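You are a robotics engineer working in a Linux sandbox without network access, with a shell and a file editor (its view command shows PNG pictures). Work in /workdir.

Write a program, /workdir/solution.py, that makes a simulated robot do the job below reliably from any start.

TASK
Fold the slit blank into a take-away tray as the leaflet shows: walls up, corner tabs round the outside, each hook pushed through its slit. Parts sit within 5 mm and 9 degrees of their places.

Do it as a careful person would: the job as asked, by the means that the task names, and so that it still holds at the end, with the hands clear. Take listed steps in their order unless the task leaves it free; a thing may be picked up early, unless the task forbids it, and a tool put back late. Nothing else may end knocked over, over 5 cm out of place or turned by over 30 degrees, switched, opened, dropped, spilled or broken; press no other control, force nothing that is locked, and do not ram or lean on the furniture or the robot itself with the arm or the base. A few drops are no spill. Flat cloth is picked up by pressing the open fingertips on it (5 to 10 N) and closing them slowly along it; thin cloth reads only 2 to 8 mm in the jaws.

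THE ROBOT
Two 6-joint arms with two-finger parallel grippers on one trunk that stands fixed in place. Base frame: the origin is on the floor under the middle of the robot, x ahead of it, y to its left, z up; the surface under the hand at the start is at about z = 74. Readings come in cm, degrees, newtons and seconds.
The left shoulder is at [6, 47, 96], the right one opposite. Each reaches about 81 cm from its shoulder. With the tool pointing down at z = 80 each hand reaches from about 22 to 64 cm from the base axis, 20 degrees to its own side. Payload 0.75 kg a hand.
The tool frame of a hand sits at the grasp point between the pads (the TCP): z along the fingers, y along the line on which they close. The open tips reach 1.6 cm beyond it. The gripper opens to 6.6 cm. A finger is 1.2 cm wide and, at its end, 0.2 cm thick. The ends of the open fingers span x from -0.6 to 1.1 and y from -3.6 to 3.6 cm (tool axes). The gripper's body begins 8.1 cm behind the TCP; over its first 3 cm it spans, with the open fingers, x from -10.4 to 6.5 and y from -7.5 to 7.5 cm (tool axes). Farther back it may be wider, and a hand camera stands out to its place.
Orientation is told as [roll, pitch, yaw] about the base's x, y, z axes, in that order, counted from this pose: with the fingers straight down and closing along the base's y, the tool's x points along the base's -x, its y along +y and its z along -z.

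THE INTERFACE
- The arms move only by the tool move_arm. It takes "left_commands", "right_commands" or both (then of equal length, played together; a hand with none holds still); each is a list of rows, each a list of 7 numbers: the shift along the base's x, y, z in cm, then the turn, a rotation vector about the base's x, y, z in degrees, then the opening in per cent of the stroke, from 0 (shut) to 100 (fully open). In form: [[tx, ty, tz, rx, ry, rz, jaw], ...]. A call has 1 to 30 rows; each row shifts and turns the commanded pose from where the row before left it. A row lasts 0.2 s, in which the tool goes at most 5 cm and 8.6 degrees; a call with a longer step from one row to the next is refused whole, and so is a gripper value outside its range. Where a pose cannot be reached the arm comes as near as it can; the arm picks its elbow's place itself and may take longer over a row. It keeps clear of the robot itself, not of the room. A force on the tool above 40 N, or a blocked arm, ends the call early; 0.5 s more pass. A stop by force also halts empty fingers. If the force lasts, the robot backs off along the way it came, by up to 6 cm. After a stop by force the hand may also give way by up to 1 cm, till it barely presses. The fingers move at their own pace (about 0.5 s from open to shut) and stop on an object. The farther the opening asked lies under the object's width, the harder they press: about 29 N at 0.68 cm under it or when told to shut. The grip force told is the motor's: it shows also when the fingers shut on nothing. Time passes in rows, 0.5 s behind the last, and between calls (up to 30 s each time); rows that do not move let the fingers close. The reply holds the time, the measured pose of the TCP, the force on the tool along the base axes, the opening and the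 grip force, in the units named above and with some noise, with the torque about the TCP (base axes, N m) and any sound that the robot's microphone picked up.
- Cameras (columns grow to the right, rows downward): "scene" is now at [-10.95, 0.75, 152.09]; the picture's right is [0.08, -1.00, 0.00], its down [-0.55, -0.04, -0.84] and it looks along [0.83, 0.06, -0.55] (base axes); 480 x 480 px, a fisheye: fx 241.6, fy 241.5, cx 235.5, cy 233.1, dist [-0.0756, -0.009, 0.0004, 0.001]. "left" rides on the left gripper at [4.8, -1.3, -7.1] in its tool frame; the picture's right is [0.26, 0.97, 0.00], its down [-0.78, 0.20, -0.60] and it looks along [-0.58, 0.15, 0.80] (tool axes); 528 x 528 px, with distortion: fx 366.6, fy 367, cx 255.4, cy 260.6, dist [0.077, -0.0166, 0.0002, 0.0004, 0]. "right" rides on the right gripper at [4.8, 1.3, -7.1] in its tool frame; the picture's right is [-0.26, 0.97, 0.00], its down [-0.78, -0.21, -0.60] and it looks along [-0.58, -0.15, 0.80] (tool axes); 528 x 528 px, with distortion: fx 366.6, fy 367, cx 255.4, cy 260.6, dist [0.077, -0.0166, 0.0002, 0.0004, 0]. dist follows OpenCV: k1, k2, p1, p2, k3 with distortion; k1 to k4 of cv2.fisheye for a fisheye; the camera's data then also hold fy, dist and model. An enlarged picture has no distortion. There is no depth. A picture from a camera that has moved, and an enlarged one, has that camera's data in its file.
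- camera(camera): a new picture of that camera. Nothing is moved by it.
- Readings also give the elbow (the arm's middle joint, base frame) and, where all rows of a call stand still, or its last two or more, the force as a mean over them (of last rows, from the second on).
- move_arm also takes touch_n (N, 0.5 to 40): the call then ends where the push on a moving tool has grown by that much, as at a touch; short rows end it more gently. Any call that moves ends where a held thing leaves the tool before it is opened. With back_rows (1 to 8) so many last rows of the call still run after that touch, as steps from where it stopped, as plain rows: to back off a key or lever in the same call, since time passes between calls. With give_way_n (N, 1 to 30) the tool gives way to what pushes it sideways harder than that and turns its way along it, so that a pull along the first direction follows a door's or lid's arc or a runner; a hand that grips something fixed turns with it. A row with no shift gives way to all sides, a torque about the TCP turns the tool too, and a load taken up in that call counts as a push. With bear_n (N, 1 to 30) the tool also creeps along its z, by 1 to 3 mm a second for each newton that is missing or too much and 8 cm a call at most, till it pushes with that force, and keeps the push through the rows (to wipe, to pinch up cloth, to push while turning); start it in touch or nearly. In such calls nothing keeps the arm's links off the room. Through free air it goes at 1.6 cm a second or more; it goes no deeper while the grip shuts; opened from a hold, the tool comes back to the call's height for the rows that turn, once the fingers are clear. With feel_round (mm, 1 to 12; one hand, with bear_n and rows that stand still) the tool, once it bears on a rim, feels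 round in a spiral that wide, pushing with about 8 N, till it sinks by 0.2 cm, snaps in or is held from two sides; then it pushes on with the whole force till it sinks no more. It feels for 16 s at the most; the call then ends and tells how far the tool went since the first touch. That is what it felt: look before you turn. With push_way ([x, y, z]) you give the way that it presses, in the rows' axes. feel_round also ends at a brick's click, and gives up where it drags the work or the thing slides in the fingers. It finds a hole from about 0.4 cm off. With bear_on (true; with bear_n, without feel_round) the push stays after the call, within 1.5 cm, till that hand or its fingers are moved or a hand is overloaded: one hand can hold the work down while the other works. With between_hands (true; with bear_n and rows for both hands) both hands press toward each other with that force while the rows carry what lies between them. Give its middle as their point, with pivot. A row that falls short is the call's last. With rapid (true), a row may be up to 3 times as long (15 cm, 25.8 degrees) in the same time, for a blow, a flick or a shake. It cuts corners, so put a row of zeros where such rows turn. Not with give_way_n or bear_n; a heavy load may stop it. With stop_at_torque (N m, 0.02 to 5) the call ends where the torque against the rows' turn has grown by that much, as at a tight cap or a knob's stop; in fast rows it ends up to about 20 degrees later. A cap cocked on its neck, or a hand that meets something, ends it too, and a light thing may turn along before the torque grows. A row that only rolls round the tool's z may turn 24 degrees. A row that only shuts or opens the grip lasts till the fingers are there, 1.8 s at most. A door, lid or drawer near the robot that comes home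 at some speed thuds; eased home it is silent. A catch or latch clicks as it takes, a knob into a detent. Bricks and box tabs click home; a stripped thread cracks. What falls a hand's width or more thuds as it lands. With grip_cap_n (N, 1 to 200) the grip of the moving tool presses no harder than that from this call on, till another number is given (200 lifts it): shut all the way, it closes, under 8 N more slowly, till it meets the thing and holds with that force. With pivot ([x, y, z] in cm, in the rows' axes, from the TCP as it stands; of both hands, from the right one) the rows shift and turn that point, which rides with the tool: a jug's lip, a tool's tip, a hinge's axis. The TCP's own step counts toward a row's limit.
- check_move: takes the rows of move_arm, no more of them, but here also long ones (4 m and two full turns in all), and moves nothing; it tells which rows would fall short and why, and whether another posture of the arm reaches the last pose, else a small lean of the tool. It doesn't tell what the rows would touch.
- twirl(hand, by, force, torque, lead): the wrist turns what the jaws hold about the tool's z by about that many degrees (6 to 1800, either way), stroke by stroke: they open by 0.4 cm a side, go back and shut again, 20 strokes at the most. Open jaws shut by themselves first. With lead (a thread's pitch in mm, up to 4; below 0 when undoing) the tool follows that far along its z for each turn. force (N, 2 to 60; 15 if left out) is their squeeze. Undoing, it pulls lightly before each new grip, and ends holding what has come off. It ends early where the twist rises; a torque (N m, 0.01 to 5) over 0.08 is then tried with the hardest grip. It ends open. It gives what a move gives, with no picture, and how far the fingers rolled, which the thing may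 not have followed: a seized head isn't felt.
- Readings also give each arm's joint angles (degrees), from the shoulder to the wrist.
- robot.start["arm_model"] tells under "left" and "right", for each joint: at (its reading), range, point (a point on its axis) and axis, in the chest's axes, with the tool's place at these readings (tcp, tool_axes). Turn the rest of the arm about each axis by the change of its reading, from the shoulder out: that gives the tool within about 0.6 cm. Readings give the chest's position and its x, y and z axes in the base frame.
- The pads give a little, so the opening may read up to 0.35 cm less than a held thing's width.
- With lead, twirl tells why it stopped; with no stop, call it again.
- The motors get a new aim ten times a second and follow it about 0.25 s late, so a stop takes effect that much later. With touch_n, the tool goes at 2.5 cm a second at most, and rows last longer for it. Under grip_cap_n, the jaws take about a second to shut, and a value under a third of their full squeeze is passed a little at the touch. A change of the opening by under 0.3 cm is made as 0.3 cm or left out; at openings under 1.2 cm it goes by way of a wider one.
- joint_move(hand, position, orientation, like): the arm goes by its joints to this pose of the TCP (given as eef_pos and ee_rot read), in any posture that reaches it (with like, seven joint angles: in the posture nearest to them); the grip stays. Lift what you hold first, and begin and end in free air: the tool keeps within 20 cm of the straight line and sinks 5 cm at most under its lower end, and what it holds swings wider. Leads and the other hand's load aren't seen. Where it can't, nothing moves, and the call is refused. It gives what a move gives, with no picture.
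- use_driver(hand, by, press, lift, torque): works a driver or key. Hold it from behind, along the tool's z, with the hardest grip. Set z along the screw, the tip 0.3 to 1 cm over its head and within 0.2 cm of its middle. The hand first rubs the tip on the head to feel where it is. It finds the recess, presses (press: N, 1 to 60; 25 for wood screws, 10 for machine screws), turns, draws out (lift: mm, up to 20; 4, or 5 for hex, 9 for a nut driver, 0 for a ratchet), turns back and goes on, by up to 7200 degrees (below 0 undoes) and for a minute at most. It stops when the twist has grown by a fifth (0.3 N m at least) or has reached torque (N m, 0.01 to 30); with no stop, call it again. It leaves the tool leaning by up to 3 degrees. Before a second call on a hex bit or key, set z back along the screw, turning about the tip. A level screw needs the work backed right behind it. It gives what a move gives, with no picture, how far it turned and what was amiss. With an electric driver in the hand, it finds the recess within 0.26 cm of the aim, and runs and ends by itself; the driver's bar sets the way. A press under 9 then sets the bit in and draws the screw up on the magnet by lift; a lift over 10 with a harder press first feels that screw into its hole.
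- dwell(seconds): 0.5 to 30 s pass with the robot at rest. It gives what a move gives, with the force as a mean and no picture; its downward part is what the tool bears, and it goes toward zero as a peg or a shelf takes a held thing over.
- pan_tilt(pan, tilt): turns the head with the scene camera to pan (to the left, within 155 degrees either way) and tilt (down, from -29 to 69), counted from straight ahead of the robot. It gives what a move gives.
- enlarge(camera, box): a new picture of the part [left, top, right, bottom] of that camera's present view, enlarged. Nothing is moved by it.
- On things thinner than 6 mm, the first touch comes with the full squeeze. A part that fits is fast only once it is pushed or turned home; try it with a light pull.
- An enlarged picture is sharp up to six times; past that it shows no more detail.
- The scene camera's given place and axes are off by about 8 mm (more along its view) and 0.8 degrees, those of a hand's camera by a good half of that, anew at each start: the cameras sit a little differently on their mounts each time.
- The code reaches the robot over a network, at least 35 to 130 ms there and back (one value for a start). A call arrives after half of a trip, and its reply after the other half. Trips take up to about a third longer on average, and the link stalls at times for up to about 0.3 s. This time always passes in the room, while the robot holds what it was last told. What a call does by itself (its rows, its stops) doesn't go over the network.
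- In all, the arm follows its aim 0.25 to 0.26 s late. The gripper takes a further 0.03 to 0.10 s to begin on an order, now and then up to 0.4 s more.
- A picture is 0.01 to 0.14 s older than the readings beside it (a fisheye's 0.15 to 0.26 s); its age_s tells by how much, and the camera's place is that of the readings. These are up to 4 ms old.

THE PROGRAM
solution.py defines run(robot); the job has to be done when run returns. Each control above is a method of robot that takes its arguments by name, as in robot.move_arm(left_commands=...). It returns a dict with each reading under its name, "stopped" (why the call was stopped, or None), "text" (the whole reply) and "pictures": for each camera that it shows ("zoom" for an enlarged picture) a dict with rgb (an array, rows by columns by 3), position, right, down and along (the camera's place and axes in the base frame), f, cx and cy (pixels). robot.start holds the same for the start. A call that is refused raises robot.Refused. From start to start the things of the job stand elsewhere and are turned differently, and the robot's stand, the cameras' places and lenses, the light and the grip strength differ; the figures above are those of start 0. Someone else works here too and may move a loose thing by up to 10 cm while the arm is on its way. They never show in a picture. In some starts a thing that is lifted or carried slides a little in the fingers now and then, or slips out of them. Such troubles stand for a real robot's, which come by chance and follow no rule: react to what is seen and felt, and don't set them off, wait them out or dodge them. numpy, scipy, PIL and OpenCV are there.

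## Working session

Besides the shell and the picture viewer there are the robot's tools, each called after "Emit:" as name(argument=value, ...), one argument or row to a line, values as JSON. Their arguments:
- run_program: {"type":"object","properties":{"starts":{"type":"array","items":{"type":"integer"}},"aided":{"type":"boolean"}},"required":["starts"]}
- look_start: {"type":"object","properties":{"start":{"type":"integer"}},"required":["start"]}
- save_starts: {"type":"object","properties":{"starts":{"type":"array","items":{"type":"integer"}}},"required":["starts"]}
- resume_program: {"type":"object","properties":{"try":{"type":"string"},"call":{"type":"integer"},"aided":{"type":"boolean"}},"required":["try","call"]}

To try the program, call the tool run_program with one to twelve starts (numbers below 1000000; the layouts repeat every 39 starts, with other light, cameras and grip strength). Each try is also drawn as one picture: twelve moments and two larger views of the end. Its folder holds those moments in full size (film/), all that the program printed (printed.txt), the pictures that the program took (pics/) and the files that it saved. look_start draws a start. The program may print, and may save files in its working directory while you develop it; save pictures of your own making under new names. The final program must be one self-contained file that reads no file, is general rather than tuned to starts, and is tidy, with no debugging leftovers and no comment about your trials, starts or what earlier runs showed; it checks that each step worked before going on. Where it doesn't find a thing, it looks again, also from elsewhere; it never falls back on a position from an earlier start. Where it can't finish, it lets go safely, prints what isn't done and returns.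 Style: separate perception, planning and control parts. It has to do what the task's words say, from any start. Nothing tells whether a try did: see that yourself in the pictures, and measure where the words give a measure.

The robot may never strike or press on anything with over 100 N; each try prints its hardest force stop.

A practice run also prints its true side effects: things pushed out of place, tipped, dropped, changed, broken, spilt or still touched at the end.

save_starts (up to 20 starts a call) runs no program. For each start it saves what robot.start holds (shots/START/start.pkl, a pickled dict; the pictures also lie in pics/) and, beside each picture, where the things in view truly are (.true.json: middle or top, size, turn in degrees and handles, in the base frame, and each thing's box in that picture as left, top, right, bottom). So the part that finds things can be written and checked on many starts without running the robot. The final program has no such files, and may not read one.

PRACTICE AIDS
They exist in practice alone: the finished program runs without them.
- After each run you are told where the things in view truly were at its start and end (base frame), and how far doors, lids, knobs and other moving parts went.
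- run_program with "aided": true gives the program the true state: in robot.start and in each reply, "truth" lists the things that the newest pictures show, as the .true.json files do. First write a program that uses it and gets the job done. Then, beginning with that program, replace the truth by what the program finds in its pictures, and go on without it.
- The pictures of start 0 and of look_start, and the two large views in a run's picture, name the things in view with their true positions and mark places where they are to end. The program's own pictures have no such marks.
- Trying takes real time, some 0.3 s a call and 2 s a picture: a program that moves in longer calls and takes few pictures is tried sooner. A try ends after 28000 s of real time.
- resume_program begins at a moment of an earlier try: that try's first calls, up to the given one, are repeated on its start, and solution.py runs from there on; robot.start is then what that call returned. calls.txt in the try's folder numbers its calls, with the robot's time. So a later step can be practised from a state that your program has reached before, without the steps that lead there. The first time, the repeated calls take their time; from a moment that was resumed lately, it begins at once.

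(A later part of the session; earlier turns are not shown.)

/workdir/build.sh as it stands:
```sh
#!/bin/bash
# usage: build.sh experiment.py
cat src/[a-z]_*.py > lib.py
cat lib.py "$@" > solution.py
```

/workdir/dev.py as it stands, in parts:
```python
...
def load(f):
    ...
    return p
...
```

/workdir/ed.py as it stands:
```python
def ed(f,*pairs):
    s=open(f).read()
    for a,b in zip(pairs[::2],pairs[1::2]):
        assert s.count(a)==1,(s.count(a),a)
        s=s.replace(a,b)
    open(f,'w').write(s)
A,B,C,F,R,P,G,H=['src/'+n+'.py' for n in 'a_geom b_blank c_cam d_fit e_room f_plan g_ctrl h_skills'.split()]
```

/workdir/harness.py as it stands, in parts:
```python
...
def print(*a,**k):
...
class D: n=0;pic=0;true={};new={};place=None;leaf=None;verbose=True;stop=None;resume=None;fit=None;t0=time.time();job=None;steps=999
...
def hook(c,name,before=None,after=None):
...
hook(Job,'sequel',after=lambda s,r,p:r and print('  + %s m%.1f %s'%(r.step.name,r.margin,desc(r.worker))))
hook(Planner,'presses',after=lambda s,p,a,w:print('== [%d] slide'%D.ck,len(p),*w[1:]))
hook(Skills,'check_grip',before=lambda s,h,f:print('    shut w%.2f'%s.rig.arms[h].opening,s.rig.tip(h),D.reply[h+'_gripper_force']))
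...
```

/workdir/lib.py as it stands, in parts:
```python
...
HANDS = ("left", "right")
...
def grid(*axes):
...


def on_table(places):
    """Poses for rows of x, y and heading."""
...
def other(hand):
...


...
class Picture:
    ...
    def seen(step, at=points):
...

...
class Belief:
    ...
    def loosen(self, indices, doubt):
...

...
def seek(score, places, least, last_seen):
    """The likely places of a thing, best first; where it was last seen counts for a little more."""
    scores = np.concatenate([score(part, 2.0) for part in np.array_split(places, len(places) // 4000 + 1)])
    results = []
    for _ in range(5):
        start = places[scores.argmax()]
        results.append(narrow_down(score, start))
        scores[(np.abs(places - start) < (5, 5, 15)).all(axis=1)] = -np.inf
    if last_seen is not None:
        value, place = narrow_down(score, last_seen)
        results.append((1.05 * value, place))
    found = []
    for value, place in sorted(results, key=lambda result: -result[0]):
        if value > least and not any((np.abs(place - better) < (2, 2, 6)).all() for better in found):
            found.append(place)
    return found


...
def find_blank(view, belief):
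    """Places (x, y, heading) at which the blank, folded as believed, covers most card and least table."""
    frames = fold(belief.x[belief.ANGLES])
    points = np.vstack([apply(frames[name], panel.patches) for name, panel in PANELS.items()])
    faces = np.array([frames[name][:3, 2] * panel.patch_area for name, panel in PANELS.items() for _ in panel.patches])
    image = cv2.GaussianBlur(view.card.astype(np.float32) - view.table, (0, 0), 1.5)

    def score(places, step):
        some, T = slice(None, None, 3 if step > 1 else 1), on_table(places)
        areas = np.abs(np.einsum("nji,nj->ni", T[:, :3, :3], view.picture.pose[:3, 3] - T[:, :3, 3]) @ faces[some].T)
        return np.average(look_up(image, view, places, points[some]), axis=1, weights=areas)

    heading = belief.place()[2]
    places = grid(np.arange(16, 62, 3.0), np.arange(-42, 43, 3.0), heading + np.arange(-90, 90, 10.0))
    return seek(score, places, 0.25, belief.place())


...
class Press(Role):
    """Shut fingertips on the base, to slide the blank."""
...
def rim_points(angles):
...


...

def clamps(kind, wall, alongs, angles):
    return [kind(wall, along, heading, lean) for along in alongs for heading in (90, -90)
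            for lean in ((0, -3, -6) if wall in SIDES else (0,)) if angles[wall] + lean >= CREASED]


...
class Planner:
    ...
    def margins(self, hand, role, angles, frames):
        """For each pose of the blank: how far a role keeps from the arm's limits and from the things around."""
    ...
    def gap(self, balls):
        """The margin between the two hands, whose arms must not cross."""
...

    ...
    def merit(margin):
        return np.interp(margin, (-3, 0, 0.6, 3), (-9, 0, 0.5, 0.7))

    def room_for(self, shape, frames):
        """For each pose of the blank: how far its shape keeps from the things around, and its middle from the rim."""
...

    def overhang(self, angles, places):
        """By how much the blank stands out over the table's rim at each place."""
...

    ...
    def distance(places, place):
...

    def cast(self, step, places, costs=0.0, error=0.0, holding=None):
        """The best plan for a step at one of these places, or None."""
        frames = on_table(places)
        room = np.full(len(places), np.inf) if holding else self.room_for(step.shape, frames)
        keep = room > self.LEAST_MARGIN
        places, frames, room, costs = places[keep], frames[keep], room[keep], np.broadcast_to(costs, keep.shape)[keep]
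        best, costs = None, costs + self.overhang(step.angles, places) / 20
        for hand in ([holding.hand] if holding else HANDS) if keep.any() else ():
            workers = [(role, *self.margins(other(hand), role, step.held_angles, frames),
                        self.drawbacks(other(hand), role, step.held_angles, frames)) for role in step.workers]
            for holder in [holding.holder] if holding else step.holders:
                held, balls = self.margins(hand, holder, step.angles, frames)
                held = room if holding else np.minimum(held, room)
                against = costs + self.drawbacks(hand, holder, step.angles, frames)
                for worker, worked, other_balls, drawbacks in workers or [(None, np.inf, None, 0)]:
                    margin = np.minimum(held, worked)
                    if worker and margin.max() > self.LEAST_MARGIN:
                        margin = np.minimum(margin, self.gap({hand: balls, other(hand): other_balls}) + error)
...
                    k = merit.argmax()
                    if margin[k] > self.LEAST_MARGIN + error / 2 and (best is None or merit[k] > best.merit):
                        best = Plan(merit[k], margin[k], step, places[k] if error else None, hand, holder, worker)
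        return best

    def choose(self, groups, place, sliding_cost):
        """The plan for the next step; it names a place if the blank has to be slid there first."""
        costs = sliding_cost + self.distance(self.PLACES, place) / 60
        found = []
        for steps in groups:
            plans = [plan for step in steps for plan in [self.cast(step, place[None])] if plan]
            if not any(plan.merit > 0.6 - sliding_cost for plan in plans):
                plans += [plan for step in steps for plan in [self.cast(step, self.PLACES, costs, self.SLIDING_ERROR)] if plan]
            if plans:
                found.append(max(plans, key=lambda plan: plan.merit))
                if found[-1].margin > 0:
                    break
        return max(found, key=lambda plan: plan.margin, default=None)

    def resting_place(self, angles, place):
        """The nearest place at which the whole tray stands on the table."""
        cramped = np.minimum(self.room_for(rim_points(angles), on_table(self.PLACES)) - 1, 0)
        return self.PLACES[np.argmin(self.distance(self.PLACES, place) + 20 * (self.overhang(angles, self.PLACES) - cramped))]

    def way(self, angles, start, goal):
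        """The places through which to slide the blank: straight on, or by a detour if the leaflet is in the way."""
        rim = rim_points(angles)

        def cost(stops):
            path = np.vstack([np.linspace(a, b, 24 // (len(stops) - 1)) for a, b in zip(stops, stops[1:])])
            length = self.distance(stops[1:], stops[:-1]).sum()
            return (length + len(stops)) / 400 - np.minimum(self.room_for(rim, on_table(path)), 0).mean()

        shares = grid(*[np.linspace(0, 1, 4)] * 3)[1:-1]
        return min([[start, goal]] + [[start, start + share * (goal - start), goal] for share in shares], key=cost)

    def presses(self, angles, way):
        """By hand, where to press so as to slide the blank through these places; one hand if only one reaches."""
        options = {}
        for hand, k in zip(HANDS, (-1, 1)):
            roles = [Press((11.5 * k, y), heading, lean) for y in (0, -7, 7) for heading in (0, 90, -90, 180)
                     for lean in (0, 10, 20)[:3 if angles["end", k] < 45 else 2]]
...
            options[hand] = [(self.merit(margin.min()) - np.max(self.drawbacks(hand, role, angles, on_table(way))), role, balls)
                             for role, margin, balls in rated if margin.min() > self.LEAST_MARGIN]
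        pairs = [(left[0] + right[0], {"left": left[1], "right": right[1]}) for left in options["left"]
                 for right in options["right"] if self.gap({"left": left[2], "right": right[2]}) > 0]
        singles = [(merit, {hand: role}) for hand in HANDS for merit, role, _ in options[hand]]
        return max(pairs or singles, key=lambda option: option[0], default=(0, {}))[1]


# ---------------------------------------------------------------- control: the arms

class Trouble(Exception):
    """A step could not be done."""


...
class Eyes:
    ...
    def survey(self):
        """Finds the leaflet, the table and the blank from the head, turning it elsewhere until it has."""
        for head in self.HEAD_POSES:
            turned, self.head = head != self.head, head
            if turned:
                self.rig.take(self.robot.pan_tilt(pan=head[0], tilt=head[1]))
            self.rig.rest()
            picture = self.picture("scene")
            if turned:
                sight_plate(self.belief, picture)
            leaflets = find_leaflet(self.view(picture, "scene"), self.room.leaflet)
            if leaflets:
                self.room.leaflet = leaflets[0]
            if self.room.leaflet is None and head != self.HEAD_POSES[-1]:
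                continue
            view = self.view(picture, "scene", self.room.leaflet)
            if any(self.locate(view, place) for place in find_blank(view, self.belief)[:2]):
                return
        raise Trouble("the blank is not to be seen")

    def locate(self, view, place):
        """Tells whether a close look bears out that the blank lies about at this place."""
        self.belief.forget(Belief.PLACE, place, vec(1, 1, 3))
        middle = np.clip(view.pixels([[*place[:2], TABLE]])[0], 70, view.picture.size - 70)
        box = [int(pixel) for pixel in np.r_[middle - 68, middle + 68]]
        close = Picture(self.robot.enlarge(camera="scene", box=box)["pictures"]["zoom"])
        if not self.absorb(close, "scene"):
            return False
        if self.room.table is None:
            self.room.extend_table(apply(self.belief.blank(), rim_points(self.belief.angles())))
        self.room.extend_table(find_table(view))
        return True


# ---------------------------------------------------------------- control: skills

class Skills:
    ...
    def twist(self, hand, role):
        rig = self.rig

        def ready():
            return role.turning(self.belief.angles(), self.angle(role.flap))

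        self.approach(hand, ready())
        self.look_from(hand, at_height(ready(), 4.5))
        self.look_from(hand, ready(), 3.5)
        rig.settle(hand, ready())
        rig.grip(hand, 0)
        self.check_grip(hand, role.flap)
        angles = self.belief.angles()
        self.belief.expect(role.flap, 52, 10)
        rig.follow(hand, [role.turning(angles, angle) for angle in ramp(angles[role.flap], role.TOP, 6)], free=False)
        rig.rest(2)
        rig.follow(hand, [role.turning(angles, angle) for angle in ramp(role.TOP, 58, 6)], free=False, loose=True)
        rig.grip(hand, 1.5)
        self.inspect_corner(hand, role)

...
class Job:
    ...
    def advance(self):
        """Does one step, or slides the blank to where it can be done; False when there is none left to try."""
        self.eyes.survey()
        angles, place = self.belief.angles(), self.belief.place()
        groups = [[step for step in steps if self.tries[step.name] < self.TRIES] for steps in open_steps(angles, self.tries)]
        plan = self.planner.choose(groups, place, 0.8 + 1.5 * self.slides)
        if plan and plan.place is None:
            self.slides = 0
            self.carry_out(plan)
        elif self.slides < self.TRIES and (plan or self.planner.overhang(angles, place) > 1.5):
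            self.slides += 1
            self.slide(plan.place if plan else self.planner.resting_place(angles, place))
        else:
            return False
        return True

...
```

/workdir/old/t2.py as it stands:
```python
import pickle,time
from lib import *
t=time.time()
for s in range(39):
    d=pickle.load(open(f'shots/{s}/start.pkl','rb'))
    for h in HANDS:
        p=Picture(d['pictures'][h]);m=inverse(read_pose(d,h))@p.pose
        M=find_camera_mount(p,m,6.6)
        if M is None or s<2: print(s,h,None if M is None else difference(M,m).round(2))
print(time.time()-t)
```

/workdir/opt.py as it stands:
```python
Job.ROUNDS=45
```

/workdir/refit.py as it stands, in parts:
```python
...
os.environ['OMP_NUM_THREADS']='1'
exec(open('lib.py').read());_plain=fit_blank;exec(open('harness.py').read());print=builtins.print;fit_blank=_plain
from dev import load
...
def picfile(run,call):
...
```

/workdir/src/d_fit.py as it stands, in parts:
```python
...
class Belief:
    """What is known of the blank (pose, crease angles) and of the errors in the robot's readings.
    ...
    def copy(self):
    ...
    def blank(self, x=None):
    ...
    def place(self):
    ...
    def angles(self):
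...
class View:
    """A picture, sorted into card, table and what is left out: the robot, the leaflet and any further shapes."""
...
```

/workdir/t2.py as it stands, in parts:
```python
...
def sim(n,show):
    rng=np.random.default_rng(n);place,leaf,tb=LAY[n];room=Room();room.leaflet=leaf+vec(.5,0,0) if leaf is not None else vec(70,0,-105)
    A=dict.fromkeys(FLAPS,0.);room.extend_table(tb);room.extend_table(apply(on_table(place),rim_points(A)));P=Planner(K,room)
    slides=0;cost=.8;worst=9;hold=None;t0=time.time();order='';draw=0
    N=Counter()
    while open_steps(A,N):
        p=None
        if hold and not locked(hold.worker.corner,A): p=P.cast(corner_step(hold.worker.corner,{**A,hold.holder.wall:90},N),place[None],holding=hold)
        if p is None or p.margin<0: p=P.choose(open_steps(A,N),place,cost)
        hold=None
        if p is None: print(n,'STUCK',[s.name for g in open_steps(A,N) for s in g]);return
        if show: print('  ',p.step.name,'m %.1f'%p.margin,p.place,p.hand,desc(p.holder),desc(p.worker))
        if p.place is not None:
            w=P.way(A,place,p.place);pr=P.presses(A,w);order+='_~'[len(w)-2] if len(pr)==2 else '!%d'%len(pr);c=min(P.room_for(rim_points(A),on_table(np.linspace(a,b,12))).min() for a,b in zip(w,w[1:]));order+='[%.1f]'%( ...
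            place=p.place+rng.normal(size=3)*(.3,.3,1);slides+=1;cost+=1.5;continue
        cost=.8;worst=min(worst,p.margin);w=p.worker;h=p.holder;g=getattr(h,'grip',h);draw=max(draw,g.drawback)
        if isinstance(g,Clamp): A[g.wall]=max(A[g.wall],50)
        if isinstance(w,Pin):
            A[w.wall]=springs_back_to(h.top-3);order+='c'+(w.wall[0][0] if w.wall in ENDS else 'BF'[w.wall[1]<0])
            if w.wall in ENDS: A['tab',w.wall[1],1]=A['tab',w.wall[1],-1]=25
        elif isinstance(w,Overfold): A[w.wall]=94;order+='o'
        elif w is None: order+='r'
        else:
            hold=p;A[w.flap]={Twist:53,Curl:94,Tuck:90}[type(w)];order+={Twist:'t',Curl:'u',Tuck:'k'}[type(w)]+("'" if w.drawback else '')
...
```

```bash
cd /workdir; python - <<'E'
from ed import *
ed(P,'''                        margin = np.minimum(margin, self.gap({hand: balls, other(hand): other_balls}) + error)
''','''                        gap = self.gap({hand: balls, other(hand): other_balls})
                        margin = np.minimum(margin, gap + error * (gap > self.LEAST_MARGIN / 2))
''','''        costs = sliding_cost + self.distance(self.PLACES, place) / 60
        found = []
''','''        found = []
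''','''                plans += [plan for step in steps for plan in [self.cast(step, self.PLACES, costs, self.SLIDING_ERROR)] if plan]
''','''                places = self.places(steps[0].angles)
                costs = sliding_cost + self.distance(places, place) / 60
                plans += [plan for step in steps for plan in [self.cast(step, places, costs, self.SLIDING_ERROR)] if plan]
''','for steps in groups:\n            plans','for steps in filter(None, groups):\n            plans',
'''        cramped = np.minimum(self.room_for(rim_points(angles), on_table(self.PLACES)) - 1, 0)
        return self.PLACES[np.argmin(self.distance(self.PLACES, place) + 20 * (self.overhang(angles, self.PLACES) - cramped))]
''','''        places = np.vstack([self.places(angles), place])
        cramped = np.minimum(self.room_for(rim_points(angles), on_table(places)) - 1, 0)
        return places[np.argmin(self.distance(places, place) + 20 * (self.overhang(angles, places) - cramped))]
''','''        shares = grid(*[np.linspace(0, 1, 4)] * 3)[1:-1]
        return min([[start, goal]] + [[start, start + share * (goal - start), goal] for share in shares], key=cost)
''','''        stops = start + grid(*[np.linspace(0, 1, 4)] * 3) * (goal - start)
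        stops = np.vstack([stops, np.c_[np.maximum(stops[:, 0] - 4, 30), stops[:, 1:]]])
        return min([[start, goal]] + [[start, stop, goal] for stop in stops], key=cost)
''','''    def resting_place(''','''    def places(self, angles):
        """The places to which both hands can slide the blank."""
        places = self.PLACES
        for hand in HANDS:
            beyond = np.ones(len(places), bool)
            for role in pressing_roles(hand, angles):
                beyond[beyond] = self.margins(hand, role, angles, on_table(places[beyond]))[0] < 0.5
            places = places[~beyond]
        return places

    def resting_place(''','''        for hand, k in zip(HANDS, (-1, 1)):
            roles = [Press((11.5 * k, y), heading, lean) for y in (0, -7, 7) for heading in (0, 90, -90, 180)
                     for lean in (0, 10, 20)[:3 if angles["end", k] < 45 else 2]]
            rated = [(role, *self.margins(hand, role, angles, on_table(way))) for role in roles]
''','''        for hand in HANDS:
            rated = [(role, *self.margins(hand, role, angles, on_table(way))) for role in pressing_roles(hand, angles)]
''','''def clamps(''','''def pressing_roles(hand, angles):
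    k = 1 if hand == "right" else -1
    return [Press((11.5 * k, y), heading, lean) for y in (0, -7, 7) for heading in (0, 90, -90, 180)
            for lean in ((0, 10, 20) if angles["end", k] < 45 else (0, 10))]


def clamps(''')
ed(H,"0.8 + 1.5 * self.slides","0.8 * (1 + self.slides)")
ed('t2.py',"cost+=1.5","cost+=.8")
E
./build.sh; (OMP_NUM_THREADS=1 timeout 570 python t2.py 0 0 1 3 5 7 9 14 15 > /tmp/a.txt 2>&1 &  OMP_NUM_THREADS=1 timeout 570 python t2.py 0 17 24 26 27 28 29 31 36 > /tmp/b.txt 2>&1; wait); cat /tmp/a.txt /tmp/b.txt
```

```text
0 slides 6 worst 0.4 draw 0.0 _ce_ceoocB_cFrrtu_ktuk_t'uk_t'uk 8s
1 slides 7 worst 0.0 draw 0.0 _ce~ceoocF_cBr_rtu'kt'u'_k_t'uktu_k 9s
3 slides 7 worst -0.1 draw 0.4 _ce_ceoocB_cFrrtu'ktu_k_tu'_k_t'uk(-0.1) 7s
5 slides 14 worst -0.2 draw 0.8 ~ce(-0.1)~ce(-0.2)o(-0.2)o(-0.2)cF(-0.2)~cBr_rt______u'k_t'u'_k_t'uk_tuk 15s
7 slides 8 worst 0.5 draw 0.8 _ce_ceoocF_cBr_tutu'k__k_t'u_kt'uk 10s
9 slides 5 worst 0.5 draw 0.8 _ce_ceoocB_cFrrtu'ktu_kt'u_kt'uk 8s
14 slides 9 worst -0.6 draw 0.0 ~ce~ce(-0.6)o(-0.0)o(-0.0)~cF~cBr~rtuk!1tu'_k_tuk~t'uk 12s
15 slides 9 worst -0.0 draw 0.0 _ce~ce(-0.0)o(-0.0)o(-0.0)cF(-0.0)_cBr_r(-0.0)t(-0.0)u'k_t'u'_k_t'u_k_tuk 10s
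17 slides 8 worst -0.1 draw 0.0 ~ce_ceoocBcFr_rtu'ktu__k_tu'_k_t'uk(-0.1) 9s
24 slides 8 worst 0.3 draw 0.0 _ce_ceoocF_cBr_tuktuk_t'u_k_t'u_k 10s
26 slides 7 worst -0.0 draw 0.4 _ce_ce(-0.0)o(-0.0)o(-0.0)cB(-0.0)~cFrrtu~kt'u'_ktu_k_t'uk 10s
27 slides 7 worst -0.1 draw 0.4 ce(-0.1)_ceoo_cF_cBr_rtuktuk_tu'_k_t'uk 12s
28 slides 8 worst -0.1 draw 0.0 _ce_ceoo_cF_cBrtu_ktuk_tu'_k_t'uk(-0.1) 12s
29 slides 6 worst -0.1 draw 0.0 _ce_ceoo_cF_cBr_rtu'ktut'u'k'_t'ukk(-0.1) 9s
31 slides 8 worst 0.0 draw 0.0 _ce_ceoocF_cBr_rtu'ktu__k_t'u'k'_t'uk 10s
36 slides 8 worst 0.3 draw 0.4 _ce_ceoocB_cFrrtu'ktu__k_tu'_k_t'uk 10s
```

```bash
cd /workdir; sed -i "s/if show: print('  ',p.step.name,/if show: print('  ',place,p.step.name[:22],'q%.1f'%p.merit,/" t2.py; python t2.py 1 5 | sed -n '5,22p' | cut -c1-130; python t2.py 1 14 | sed -n '3,4p;15,20p' | cut -c1-130
```

```text
   [ 34.1   0.3 -89.9] stand up the right end q-0.5 m -0.2 None left Clamp(e-1,0,90,0) Overfold0.00
   [ 34.1   0.3 -89.9] stand up the left end  q-0.5 m -0.2 None right Clamp(e+1,0,90,0) Overfold0.00
   [ 34.1   0.3 -89.9] crease the front side  q-1.2 m -0.2 None left Clamp(e-1,-5,90,0)^58/0.75 Pin0.75
   [ 34.1   0.3 -89.9] crease the back side w q-3.5 m 0.1 [ 33. -10. -90.] left Clamp(e-1,5,90,0)^52/0.5 Pin0.10
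   [ 32.8 -10.2 -89.3] crease the back side w q-0.3 m 0.2 None left Clamp(e-1,5,90,0)^52/0.5 Pin0.10
   [ 32.8 -10.2 -89.3] raise the back side wa q0.5 m 0.7 None right Brace(s+1,-9,90,0) -
   [ 32.8 -10.2 -89.3] raise the front side w q-1.8 m 0.8 [ 36. -20. -78.] right Brace(s-1,9,-90,-6) -
   [ 36.5 -19.9 -79.2] raise the front side w q-0.2 m 0.2 None right Brace(s-1,9,90,-3) -
   [ 36.5 -19.9 -79.2] bend the front left ho q0.0 m 0.0 None right Brace(s-1,8,-90,0) Twist-1
   [ 36.5 -19.9 -79.2] bend the back left hoo q-2.3 m 0.4 [ 34. -16. -84.] right Brace(s+1,-4,90,0) Twist+1
   [ 33.7 -15.5 -83.8] square the front left  q-4.7 m 0.1 [ 36. -18. -84.] right Brace(s-1,8,-90,-6) Curl+1
   [ 35.5 -18.  -85.2] bend the back left hoo q-3.8 m 0.4 [ 34. -16. -84.] right Brace(s+1,-4,90,0) Twist+1
   [ 33.8 -16.1 -84.7] square the front left  q-6.3 m 0.1 [ 36. -18. -84.] right Brace(s-1,8,-90,-6) Curl+1
   [ 36.2 -18.  -84.6] bend the back left hoo q-5.4 m 0.4 [ 34. -16. -84.] right Brace(s+1,-4,90,0) Twist+1
   [ 34.1 -15.8 -85.6] square the front left  q-7.9 m 0.1 [ 36. -18. -84.] right Brace(s-1,8,-90,-6) Curl+1
   [ 35.9 -18.3 -84.2] square the front left  q-1.0 m 0.1 None right Brace(s-1,8,-90,-6) Curl+1
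   [ 35.9 -18.3 -84.2] push in the front left q-0.2 m 0.8 None right Brace(s-1,8,-90,-6) Tuck+1
   [ 35.9 -18.3 -84.2] bend the back left hoo q-0.6 m 1.9 [ 33. -16. -84.] right Brace(s+1,-8,90,0) Twist+1
   [ 40.2 -12.3 -55.6] crease the right end w q-3.6 m -0.0 [ 34.   4. -90.] left Clamp(e-1,0,90,0)^58/0 Pin0.00
   [ 33.1   3.9 -88.8] crease the right end w q-1.8 m -0.6 None left Clamp(e-1,0,90,0)^58/0 Pin0.00
   [  41.1  -17.2 -102.1] square the front left  q0.7 m 5.3 None right Brace(s-1,4,-90,0) Curl-1
   [  41.1  -17.2 -102.1] push in the front left q0.5 m 1.1 None right Brace(s-1,4,-90,0) Tuck+1
   [  41.1  -17.2 -102.1] bend the back left hoo q-0.5 m 2.3 [ 39. -18. -54.] right Brace(s+1,-4,90,0) Twist-1
   [ 39.  -18.2 -53.7] bend the back left hoo q0.6 m 2.4 None right Brace(s+1,-4,90,0) Twist-1
   [ 39.  -18.2 -53.7] square the back left h q0.4 m 3.0 None right Brace(s+1,-4,90,0) Curl+1
   [ 39.  -18.2 -53.7] push in the back left  q-0.3 m 1.5 [ 38. -16. -54.] right Brace(s+1,-4,90,0) Tuck+1
```

```bash
cd /workdir; python - <<'E'
from ed import *
ed(P,'''        return max(found, key=lambda plan: plan.margin, default=None)
''','''        return max(found, key=lambda plan: plan.merit, default=None)
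''','(-3, 0, 0.6, 3), (-9, 0, 0.5, 0.7)','(-3, -0.3, 0, 0.6, 3), (-20, -0.9, 0, 0.5, 0.7)','''        return max(pairs or singles, key=lambda option: option[0], default=(0, {}))[1]
''','''        return max(pairs or singles, key=lambda option: option[0], default=(0, {}))[1]

    def slide(self, angles, start, goal):
        """The way and the presses for a slide; only its first part if the hands have to be set anew after that."""
        way = self.way(angles, start, goal)
        return max([(part, self.presses(angles, part)) for part in (way, [start, (start + way[1]) / 2])],
                   key=lambda option: len(option[1]))
''')
ed(H,'''        angles = self.belief.angles()
        way = self.planner.way(angles, self.belief.place(), goal)
        presses = self.planner.presses(angles, way)
''','''        way, presses = self.planner.slide(self.belief.angles(), self.belief.place(), goal)
''')
ed('harness.py',"hook(Planner,'presses',after=lambda s,p,a,w:print('== [%d] slide'%D.ck,len(p),*w[1:]))","hook(Planner,'slide',after=lambda s,r,*a:print('== [%d] slide'%D.ck,len(r[1]),*r[0][1:]))")
ed('t2.py',"w=P.way(A,place,p.place);pr=P.presses(A,w)","w,pr=P.slide(A,place,p.place)","place=p.place+rng","place=w[-1]+rng")
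E
./build.sh; (OMP_NUM_THREADS=1 timeout 570 python t2.py 0 5 7 14 15 > /tmp/a.txt 2>&1 &  OMP_NUM_THREADS=1 timeout 570 python t2.py 0 17 24 26 28 > /tmp/b.txt 2>&1; wait); cat /tmp/a.txt /tmp/b.txt
cat > t3.py <<'E'
from refit import *
for run in sys.argv[1:]:
  run='runs/'+run;bad=0;n=0;t=time.time()
  for f in sorted(glob.glob(run+'/f[0-9]*.pkl'))[:110]:
    d=pickle.load(open(f,'rb'))
    if d['source']!='scene' or n>14: continue
    B=Belief(K);B.x,B.P,B.mounts,B.tints=d['x'].copy(),d['P'],d['mounts'],d['tints']
    p=Picture(load(picfile(run,d['call']-1)));v=View(B,p,'scene',d['joints'],d['openings'],d['leaflet']);B.x[[0,1,5]]=0,0,d['place'][2]
    e=find_blank(v,B)[0]-d['place'][:3];n+=1
    if (abs(e)>(2,2,5)).any(): print(f,e)
  print(run,n,time.time()-t)
E
python t3.py 062_start7 062_start28 & python t3.py 062_start24 062_start5; wait
```

```text
5 slides 10 worst -0.3 draw 0.8 ~ce(-0.1)~ce(-0.2)o(-0.2)o(-0.2)cF(-0.2)~cBr_rtu'(-0.3)__k(-0.1)_t'u'_k_t'uk_tuk 15s
7 slides 6 worst -0.1 draw 0.0 _ce_ceoocF_cBr_tutu'kk(-0.1)_t'uk_t'uk 10s
14 slides 10 worst -0.6 draw 0.0 ~ce~ce(-0.6)o(-0.0)o(-0.0)~cF~cBr~rtuk__tu'_k_tuk~t'uk 13s
15 slides 9 worst -0.1 draw 0.8 _ce~ceoocF_cBr_rt_uktuk(-0.1)_t'u'_k_t'u_k 10s
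17 slides 6 worst -0.1 draw 0.0 ~ce_ceoocBcFr_rtu'ktuk(-0.1)_tu'_k_t'uk(-0.1) 8s
24 slides 8 worst 0.3 draw 0.0 _ce_ceoocF_cBr_tuktuk_t'u_k_t'u_k 11s
26 slides 7 worst -0.0 draw 0.4 _ce_ce(-0.0)o(-0.0)o(-0.0)cB(-0.0)~cFrrtu~kt'u'_ktu_k_t'uk 11s
28 slides 8 worst -0.1 draw 0.0 _ce_ceoo_cF_cBrtu_ktuk_tu'_k_t'uk(-0.1) 11s
runs/062_start7 15 4.3643248081207275
runs/062_start28 15 4.062122583389282
runs/062_start24 15 4.188570499420166
runs/062_start5 15 4.392890453338623
```

```bash
cd /workdir; python - <<'E'
from ed import *
ed(P,'''                    merit = self.merit(margin - error) - against - drawbacks
''','''                    merit = np.maximum(self.merit(margin - error), self.merit(margin) - 1.5) - against - drawbacks
''')
ed(R,"seek(score, places, 0.25, belief.place())","seek(score, places, 0.15, belief.place())")
ed(G,'''        """Finds the leaflet, the table and the blank from the head, turning it elsewhere until it has."""
        for head in self.HEAD_POSES:
''','''        """Finds the leaflet, the table and the blank from the head, turning it elsewhere if need be; False if it cannot."""
        for head in self.HEAD_POSES * 3:
''','''                return
        raise Trouble("the blank is not to be seen")
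''','''                return True
            self.belief.loosen(Belief.ANGLES, 3)
        return False
''')
ed(H,'''        self.eyes.survey()
''','''        if not self.eyes.survey():
            print("The blank is not to be seen.")
            return False
''')
E
./build.sh harness.py opt.py; python t2.py 0 14 & python t2.py 0 5; wait; python -m pyflakes lib.py 2>&1 | head
```

```text
14 slides 10 worst -0.6 draw 0.0 ~ce~ce(-0.6)o(-0.0)o(-0.0)~cF~cBr~rtuk__tu'_k_tuk~t'uk 13s
5 slides 9 worst -0.3 draw 0.4 ~ce(-0.1)~ce(-0.2)o(-0.2)o(-0.2)cF(-0.2)~cBr_rtu'(-0.3)_t'u'_k'_k_t'uk_tuk 14s
python3.13: No module named pyflakes
```

Emit:
run_program(
  starts=[39,40,44,46,54,56,63,67,43,45,47,48],
  aided=true,
)

```text
start 39: the program ran to its end; ended at 1144 s after 762 calls; force stops 0; side effects: none; picture: runs/064_start39/film.png
truly, at the start (base frame, cm): slit tray blank middle [37.1, 12.6, 74.1], turned -69.0 degrees; slit tray blank back left hook middle [42.3, 35.0, 74.1], turned to 0.0 degrees (shut 90.0, open 0.0); slit tray blank back left corner tab middle [43.1, 32.9, 74.1], turned to 0.0 degrees (shut 90.0, open 0.0); slit tray blank front right corner tab middle [31.1, -7.8, 74.1], turned to 0.0 degrees (shut 90.0, open 0.0); slit tray blank right end wall middle [43.2, -3.2, 74.1], turned to 0.0 degrees (shut 90.0, open 0.0); slit tray blank left end wall middle [31.0, 28.4, 74.1], turned to 0.0 degrees (shut 90.0, open 0.0); slit tray blank front right hook middle [31.9, -9.8, 74.1], turned to 0.0 degrees (shut 90.0, open 0.0); slit tray blank front side wall middle [25.2, 8.0, 74.1], turned to 0.0 degrees (shut 90.0, open 0.0); slit tray blank back right corner tab middle [55.2, 1.5, 74.1], turned to 0.0 degrees (shut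 90.0, open 0.0); slit tray blank back right hook middle [56.0, -0.5, 74.1], turned to 0.0 degrees (shut 90.0, open 0.0); slit tray blank back side wall middle [49.0, 17.2, 74.1], turned to 0.0 degrees (shut 90.0, open 0.0); tray leaflet middle [66.5, 14.8, 87.3], turned -75.0 degrees
truly, at the end (base frame, cm): slit tray blank middle [41.0, -6.7, 74.1], turned -74.0 degrees; slit tray blank front right corner tab middle [36.1, -23.9, 76.1], turned to 90.0 degrees (shut 90.0, open 0.0); slit tray blank front right hook middle [37.5, -23.0, 76.1], turned to 96.0 degrees (shut 90.0, open 0.0); slit tray blank right end wall middle [45.1, -21.2, 76.0], turned to 89.4 degrees (shut 90.0, open 0.0); slit tray blank front side wall middle [30.5, -9.6, 76.0], turned to 90.9 degrees (shut 90.0, open 0.0); slit tray blank back left hook middle [48.6, 14.2, 76.6], turned to 0.0 degrees (shut 90.0, open 0.0); slit tray blank left end wall middle [37.0, 7.9, 76.0], turned to 89.4 degrees (shut 90.0, open 0.0); slit tray blank front left hook middle [29.6, 5.6, 76.1], turned to 92.5 degrees (shut 90.0, open 0.0); slit tray blank front left corner tab middle [27.9, 5.6, 76.1], turned to 89.9 degrees (shut 90.0, open 0.0); slit tray blank back left corner tab middle [49.1, 12.6, 75.2], turned to 42.4 degrees (shut 90.0, open 0.0); slit tray blank back right hook middle [58.4, -21.1, 75.8], turned to -0.0 degrees (shut 90.0, open 0.0); slit tray blank back right corner tab middle [57.9, -19.2, 74.8], turned to 27.4 degrees (shut 90.0, open 0.0); tray leaflet middle [66.6, 14.9, 87.3], turned -75.0 degrees; slit tray blank back side wall middle [53.3, -3.2, 74.1], turned to 0.6 degrees (shut 90.0, open 0.0)
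truly, parts that move: slit tray blank back left hook turns from 90 (shut) to 0 (open) degrees: 0 at the start, 0 to 0 on the way, 0 at the end; slit tray blank back left corner tab turns from 90 (shut) to 0 (open) degrees: 0 at the start, 0 to 79.1 on the way, 42.4 at the end; slit tray blank front right corner tab turns from 90 (shut) to 0 (open) degrees: 0 at the start, 0 to 90.1 on the way, 90 at the end; slit tray blank right end wall turns from 90 (shut) to 0 (open) degrees: 0 at the start, 0 to 171.7 on the way, 89.4 at the end; slit tray blank left end wall turns from 90 (shut) to 0 (open) degrees: 0 at the start, 0 to 168 on the way, 89.4 at the end; slit tray blank front right hook turns from 90 (shut) to 0 (open) degrees: 0 at the start, -0.2 to 172 on the way, 96 at the end; slit tray blank front side wall turns from 90 (shut) to 0 (open) degrees: 0 at the start, 0 to 90.9 on the way, 90.9 at the end; slit tray blank back right corner tab turns from 90 (shut) to 0 (open) degrees: 0 at the start, 0 to 56.4 on the way, 27.4 at the end
Not done: the back side wall is not upright; the back right hook is not in its slit; the back left hook is not in its slit
END calls 762 pics 86 2276s E+=89 E-=89 S+=1 S-=91 T++=27 T+-=90 T-+=42 T--=90 H++=-0 H+-=96 H-+=0 H--=92

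start 40: the program ran to its end; ended at 365 s after 239 calls; force stops 0; side effects: hooked tray is still touched; picture: runs/064_start40/film.png
truly, at the start (base frame, cm): slit tray blank middle [29.6, -2.6, 74.1], turned -107.0 degrees; slit tray blank left end wall middle [34.6, 13.6, 74.1], turned to 0.0 degrees (shut 90.0, open 0.0); slit tray blank back left corner tab middle [46.9, 9.7, 74.1], turned to 0.0 degrees (shut 90.0, open 0.0); slit tray blank back left hook middle [47.5, 11.8, 74.1], turned to 0.0 degrees (shut 90.0, open 0.0); slit tray blank back side wall middle [41.9, -6.3, 74.1], turned to 0.0 degrees (shut 90.0, open 0.0); slit tray blank right end wall middle [24.7, -18.8, 74.1], turned to 0.0 degrees (shut 90.0, open 0.0); slit tray blank back right corner tab middle [37.1, -22.4, 74.1], turned to 0.0 degrees (shut 90.0, open 0.0); slit tray blank back right hook middle [36.4, -24.5, 74.1], turned to 0.0 degrees (shut 90.0, open 0.0); tray leaflet middle [61.1, -18.8, 87.3], turned -88.0 degrees
truly, at the end (base frame, cm): slit tray blank middle [33.9, -0.3, 74.1], turned -90.0 degrees; slit tray blank right end wall middle [33.8, -15.1, 76.0], turned to 98.3 degrees (shut 90.0, open 0.0); slit tray blank left end wall middle [34.0, 15.9, 75.6], turned to 51.7 degrees (shut 90.0, open 0.0); slit tray blank front left corner tab middle [21.1, 16.4, 74.9], turned to 29.7 degrees (shut 90.0, open 0.0); slit tray blank front right corner tab middle [20.8, -16.8, 74.9], turned to 30.0 degrees (shut 90.0, open 0.0); slit tray blank back right corner tab middle [46.7, -17.0, 74.9], turned to 29.9 degrees (shut 90.0, open 0.0); slit tray blank front right hook middle [20.9, -18.7, 76.0], turned to -0.0 degrees (shut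 90.0, open 0.0); slit tray blank front left hook middle [21.1, 18.3, 76.0], turned to 0.0 degrees (shut 90.0, open 0.0); slit tray blank back right hook middle [46.6, -18.9, 76.0], turned to -0.0 degrees (shut 90.0, open 0.0); slit tray blank back left corner tab middle [46.9, 16.2, 74.9], turned to 29.9 degrees (shut 90.0, open 0.0); slit tray blank back left hook middle [46.9, 18.1, 76.0], turned to -0.0 degrees (shut 90.0, open 0.0); slit tray blank front side wall middle [21.1, -0.2, 74.1], turned to 0.7 degrees (shut 90.0, open 0.0); slit tray blank back side wall middle [46.6, -0.4, 74.1], turned to 0.5 degrees (shut 90.0, open 0.0); tray leaflet middle [61.1, -18.8, 87.3], turned -88.0 degrees
truly, parts that move: slit tray blank left end wall turns from 90 (shut) to 0 (open) degrees: 0 at the start, 0 to 89.5 on the way, 51.7 at the end; slit tray blank back left corner tab turns from 90 (shut) to 0 (open) degrees: 0 at the start, 0 to 57 on the way, 29.9 at the end; slit tray blank back left hook turns from 90 (shut) to 0 (open) degrees: 0 at the start, 0 to 0 on the way, -0 at the end; slit tray blank back side wall turns from 90 (shut) to 0 (open) degrees: 0 at the start, 0 to 0.5 on the way, 0.5 at the end; slit tray blank right end wall turns from 90 (shut) to 0 (open) degrees: 0 at the start, 0 to 172 on the way, 98.3 at the end; slit tray blank back right corner tab turns from 90 (shut) to 0 (open) degrees: 0 at the start, 0 to 57.9 on the way, 29.9 at the end; slit tray blank back right hook turns from 90 (shut) to 0 (open) degrees: 0 at the start, 0 to 0 on the way, -0 at the end; slit tray blank front left hook turns from 90 (shut) to 0 (open) degrees: 0 at the start, 0 to 0 on the way, 0 at the end
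solution.py:24: RuntimeWarning: invalid value encountered in divide
  return np.asarray(v, float) / np.linalg.norm(v)
  r = _umath_linalg.det(a, signature=signature)
END crashed
END calls 239 pics 25 720s E+=98 E-=52 S+=0 S-=1 T++=30 T+-=30 T-+=30 T--=30 H++=-0 H+-=-0 H-+=-0 H--=0

start 44: the program ran to its end; ended at 1512 s after 1026 calls; force stops 0; side effects: none; picture: runs/064_start44/film.png
truly, at the start (base frame, cm): slit tray blank middle [28.1, 0.3, 74.1], turned -79.0 degrees; slit tray blank right end wall middle [31.3, -16.3, 74.1], turned to 0.0 degrees (shut 90.0, open 0.0); slit tray blank back right hook middle [44.3, -16.0, 74.1], turned to 0.0 degrees (shut 90.0, open 0.0); slit tray blank back right corner tab middle [43.9, -13.8, 74.1], turned to 0.0 degrees (shut 90.0, open 0.0); slit tray blank left end wall middle [25.0, 17.0, 74.1], turned to 0.0 degrees (shut 90.0, open 0.0); slit tray blank back side wall middle [40.7, 2.7, 74.1], turned to 0.0 degrees (shut 90.0, open 0.0); slit tray blank back left corner tab middle [37.7, 19.3, 74.1], turned to 0.0 degrees (shut 90.0, open 0.0); slit tray blank back left hook middle [37.3, 21.4, 74.1], turned to 0.0 degrees (shut 90.0, open 0.0); tray leaflet middle [58.6, 8.2, 87.3], turned -91.0 degrees
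truly, at the end (base frame, cm): slit tray blank middle [37.6, -2.4, 74.1], turned -90.0 degrees; slit tray blank front right corner tab middle [28.3, -17.8, 76.1], turned to 90.4 degrees (shut 90.0, open 0.0); slit tray blank front right hook middle [29.9, -17.2, 76.1], turned to 90.5 degrees (shut 90.0, open 0.0); slit tray blank right end wall middle [37.6, -17.5, 76.0], turned to 89.6 degrees (shut 90.0, open 0.0); slit tray blank front left corner tab middle [28.2, 12.9, 76.1], turned to 89.3 degrees (shut 90.0, open 0.0); slit tray blank front left hook middle [29.8, 12.4, 76.1], turned to 91.9 degrees (shut 90.0, open 0.0); slit tray blank back right hook middle [45.3, -17.2, 76.1], turned to 92.9 degrees (shut 90.0, open 0.0); slit tray blank left end wall middle [37.5, 12.6, 76.0], turned to 89.6 degrees (shut 90.0, open 0.0); slit tray blank back right corner tab middle [47.0, -17.7, 76.1], turned to 90.3 degrees (shut 90.0, open 0.0); slit tray blank back left hook middle [45.2, 12.4, 76.1], turned to 91.9 degrees (shut 90.0, open 0.0); slit tray blank back left corner tab middle [46.9, 12.9, 76.1], turned to 89.9 degrees (shut 90.0, open 0.0); slit tray blank front side wall middle [26.7, -2.5, 76.0], turned to 90.9 degrees (shut 90.0, open 0.0); tray leaflet middle [59.6, 8.6, 87.3], turned -89.0 degrees; slit tray blank back side wall middle [48.4, -2.4, 76.0], turned to 90.7 degrees (shut 90.0, open 0.0)
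truly, parts that move: slit tray blank right end wall turns from 90 (shut) to 0 (open) degrees: 0 at the start, 0 to 169.4 on the way, 89.6 at the end; slit tray blank back right hook turns from 90 (shut) to 0 (open) degrees: 0 at the start, 0 to 172 on the way, 92.9 at the end; slit tray blank back right corner tab turns from 90 (shut) to 0 (open) degrees: 0 at the start, 0 to 90.7 on the way, 90.3 at the end; slit tray blank left end wall turns from 90 (shut) to 0 (open) degrees: 0 at the start, -0.1 to 167.4 on the way, 89.6 at the end; slit tray blank back side wall turns from 90 (shut) to 0 (open) degrees: 0 at the start, 0 to 90.9 on the way, 90.7 at the end; slit tray blank back left corner tab turns from 90 (shut) to 0 (open) degrees: 0 at the start, 0 to 90.5 on the way, 89.9 at the end; slit tray blank back left hook turns from 90 (shut) to 0 (open) degrees: 0 at the start, -0.1 to 172 on the way, 91.9 at the end; slit tray blank front side wall turns from 90 (shut) to 0 (open) degrees: 0.1 at the start, 0 to 90.9 on the way, 90.9 at the end
The tray is folded and all four hooks hold.
END calls 1026 pics 115 3267s E+=90 E-=90 S+=91 S-=91 T++=90 T+-=90 T-+=90 T--=89 H++=93 H+-=90 H-+=92 H--=92

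start 46: the program ran to its end; ended at 1376 s after 919 calls; force stops 0; side effects: none; picture: runs/064_start46/film.png
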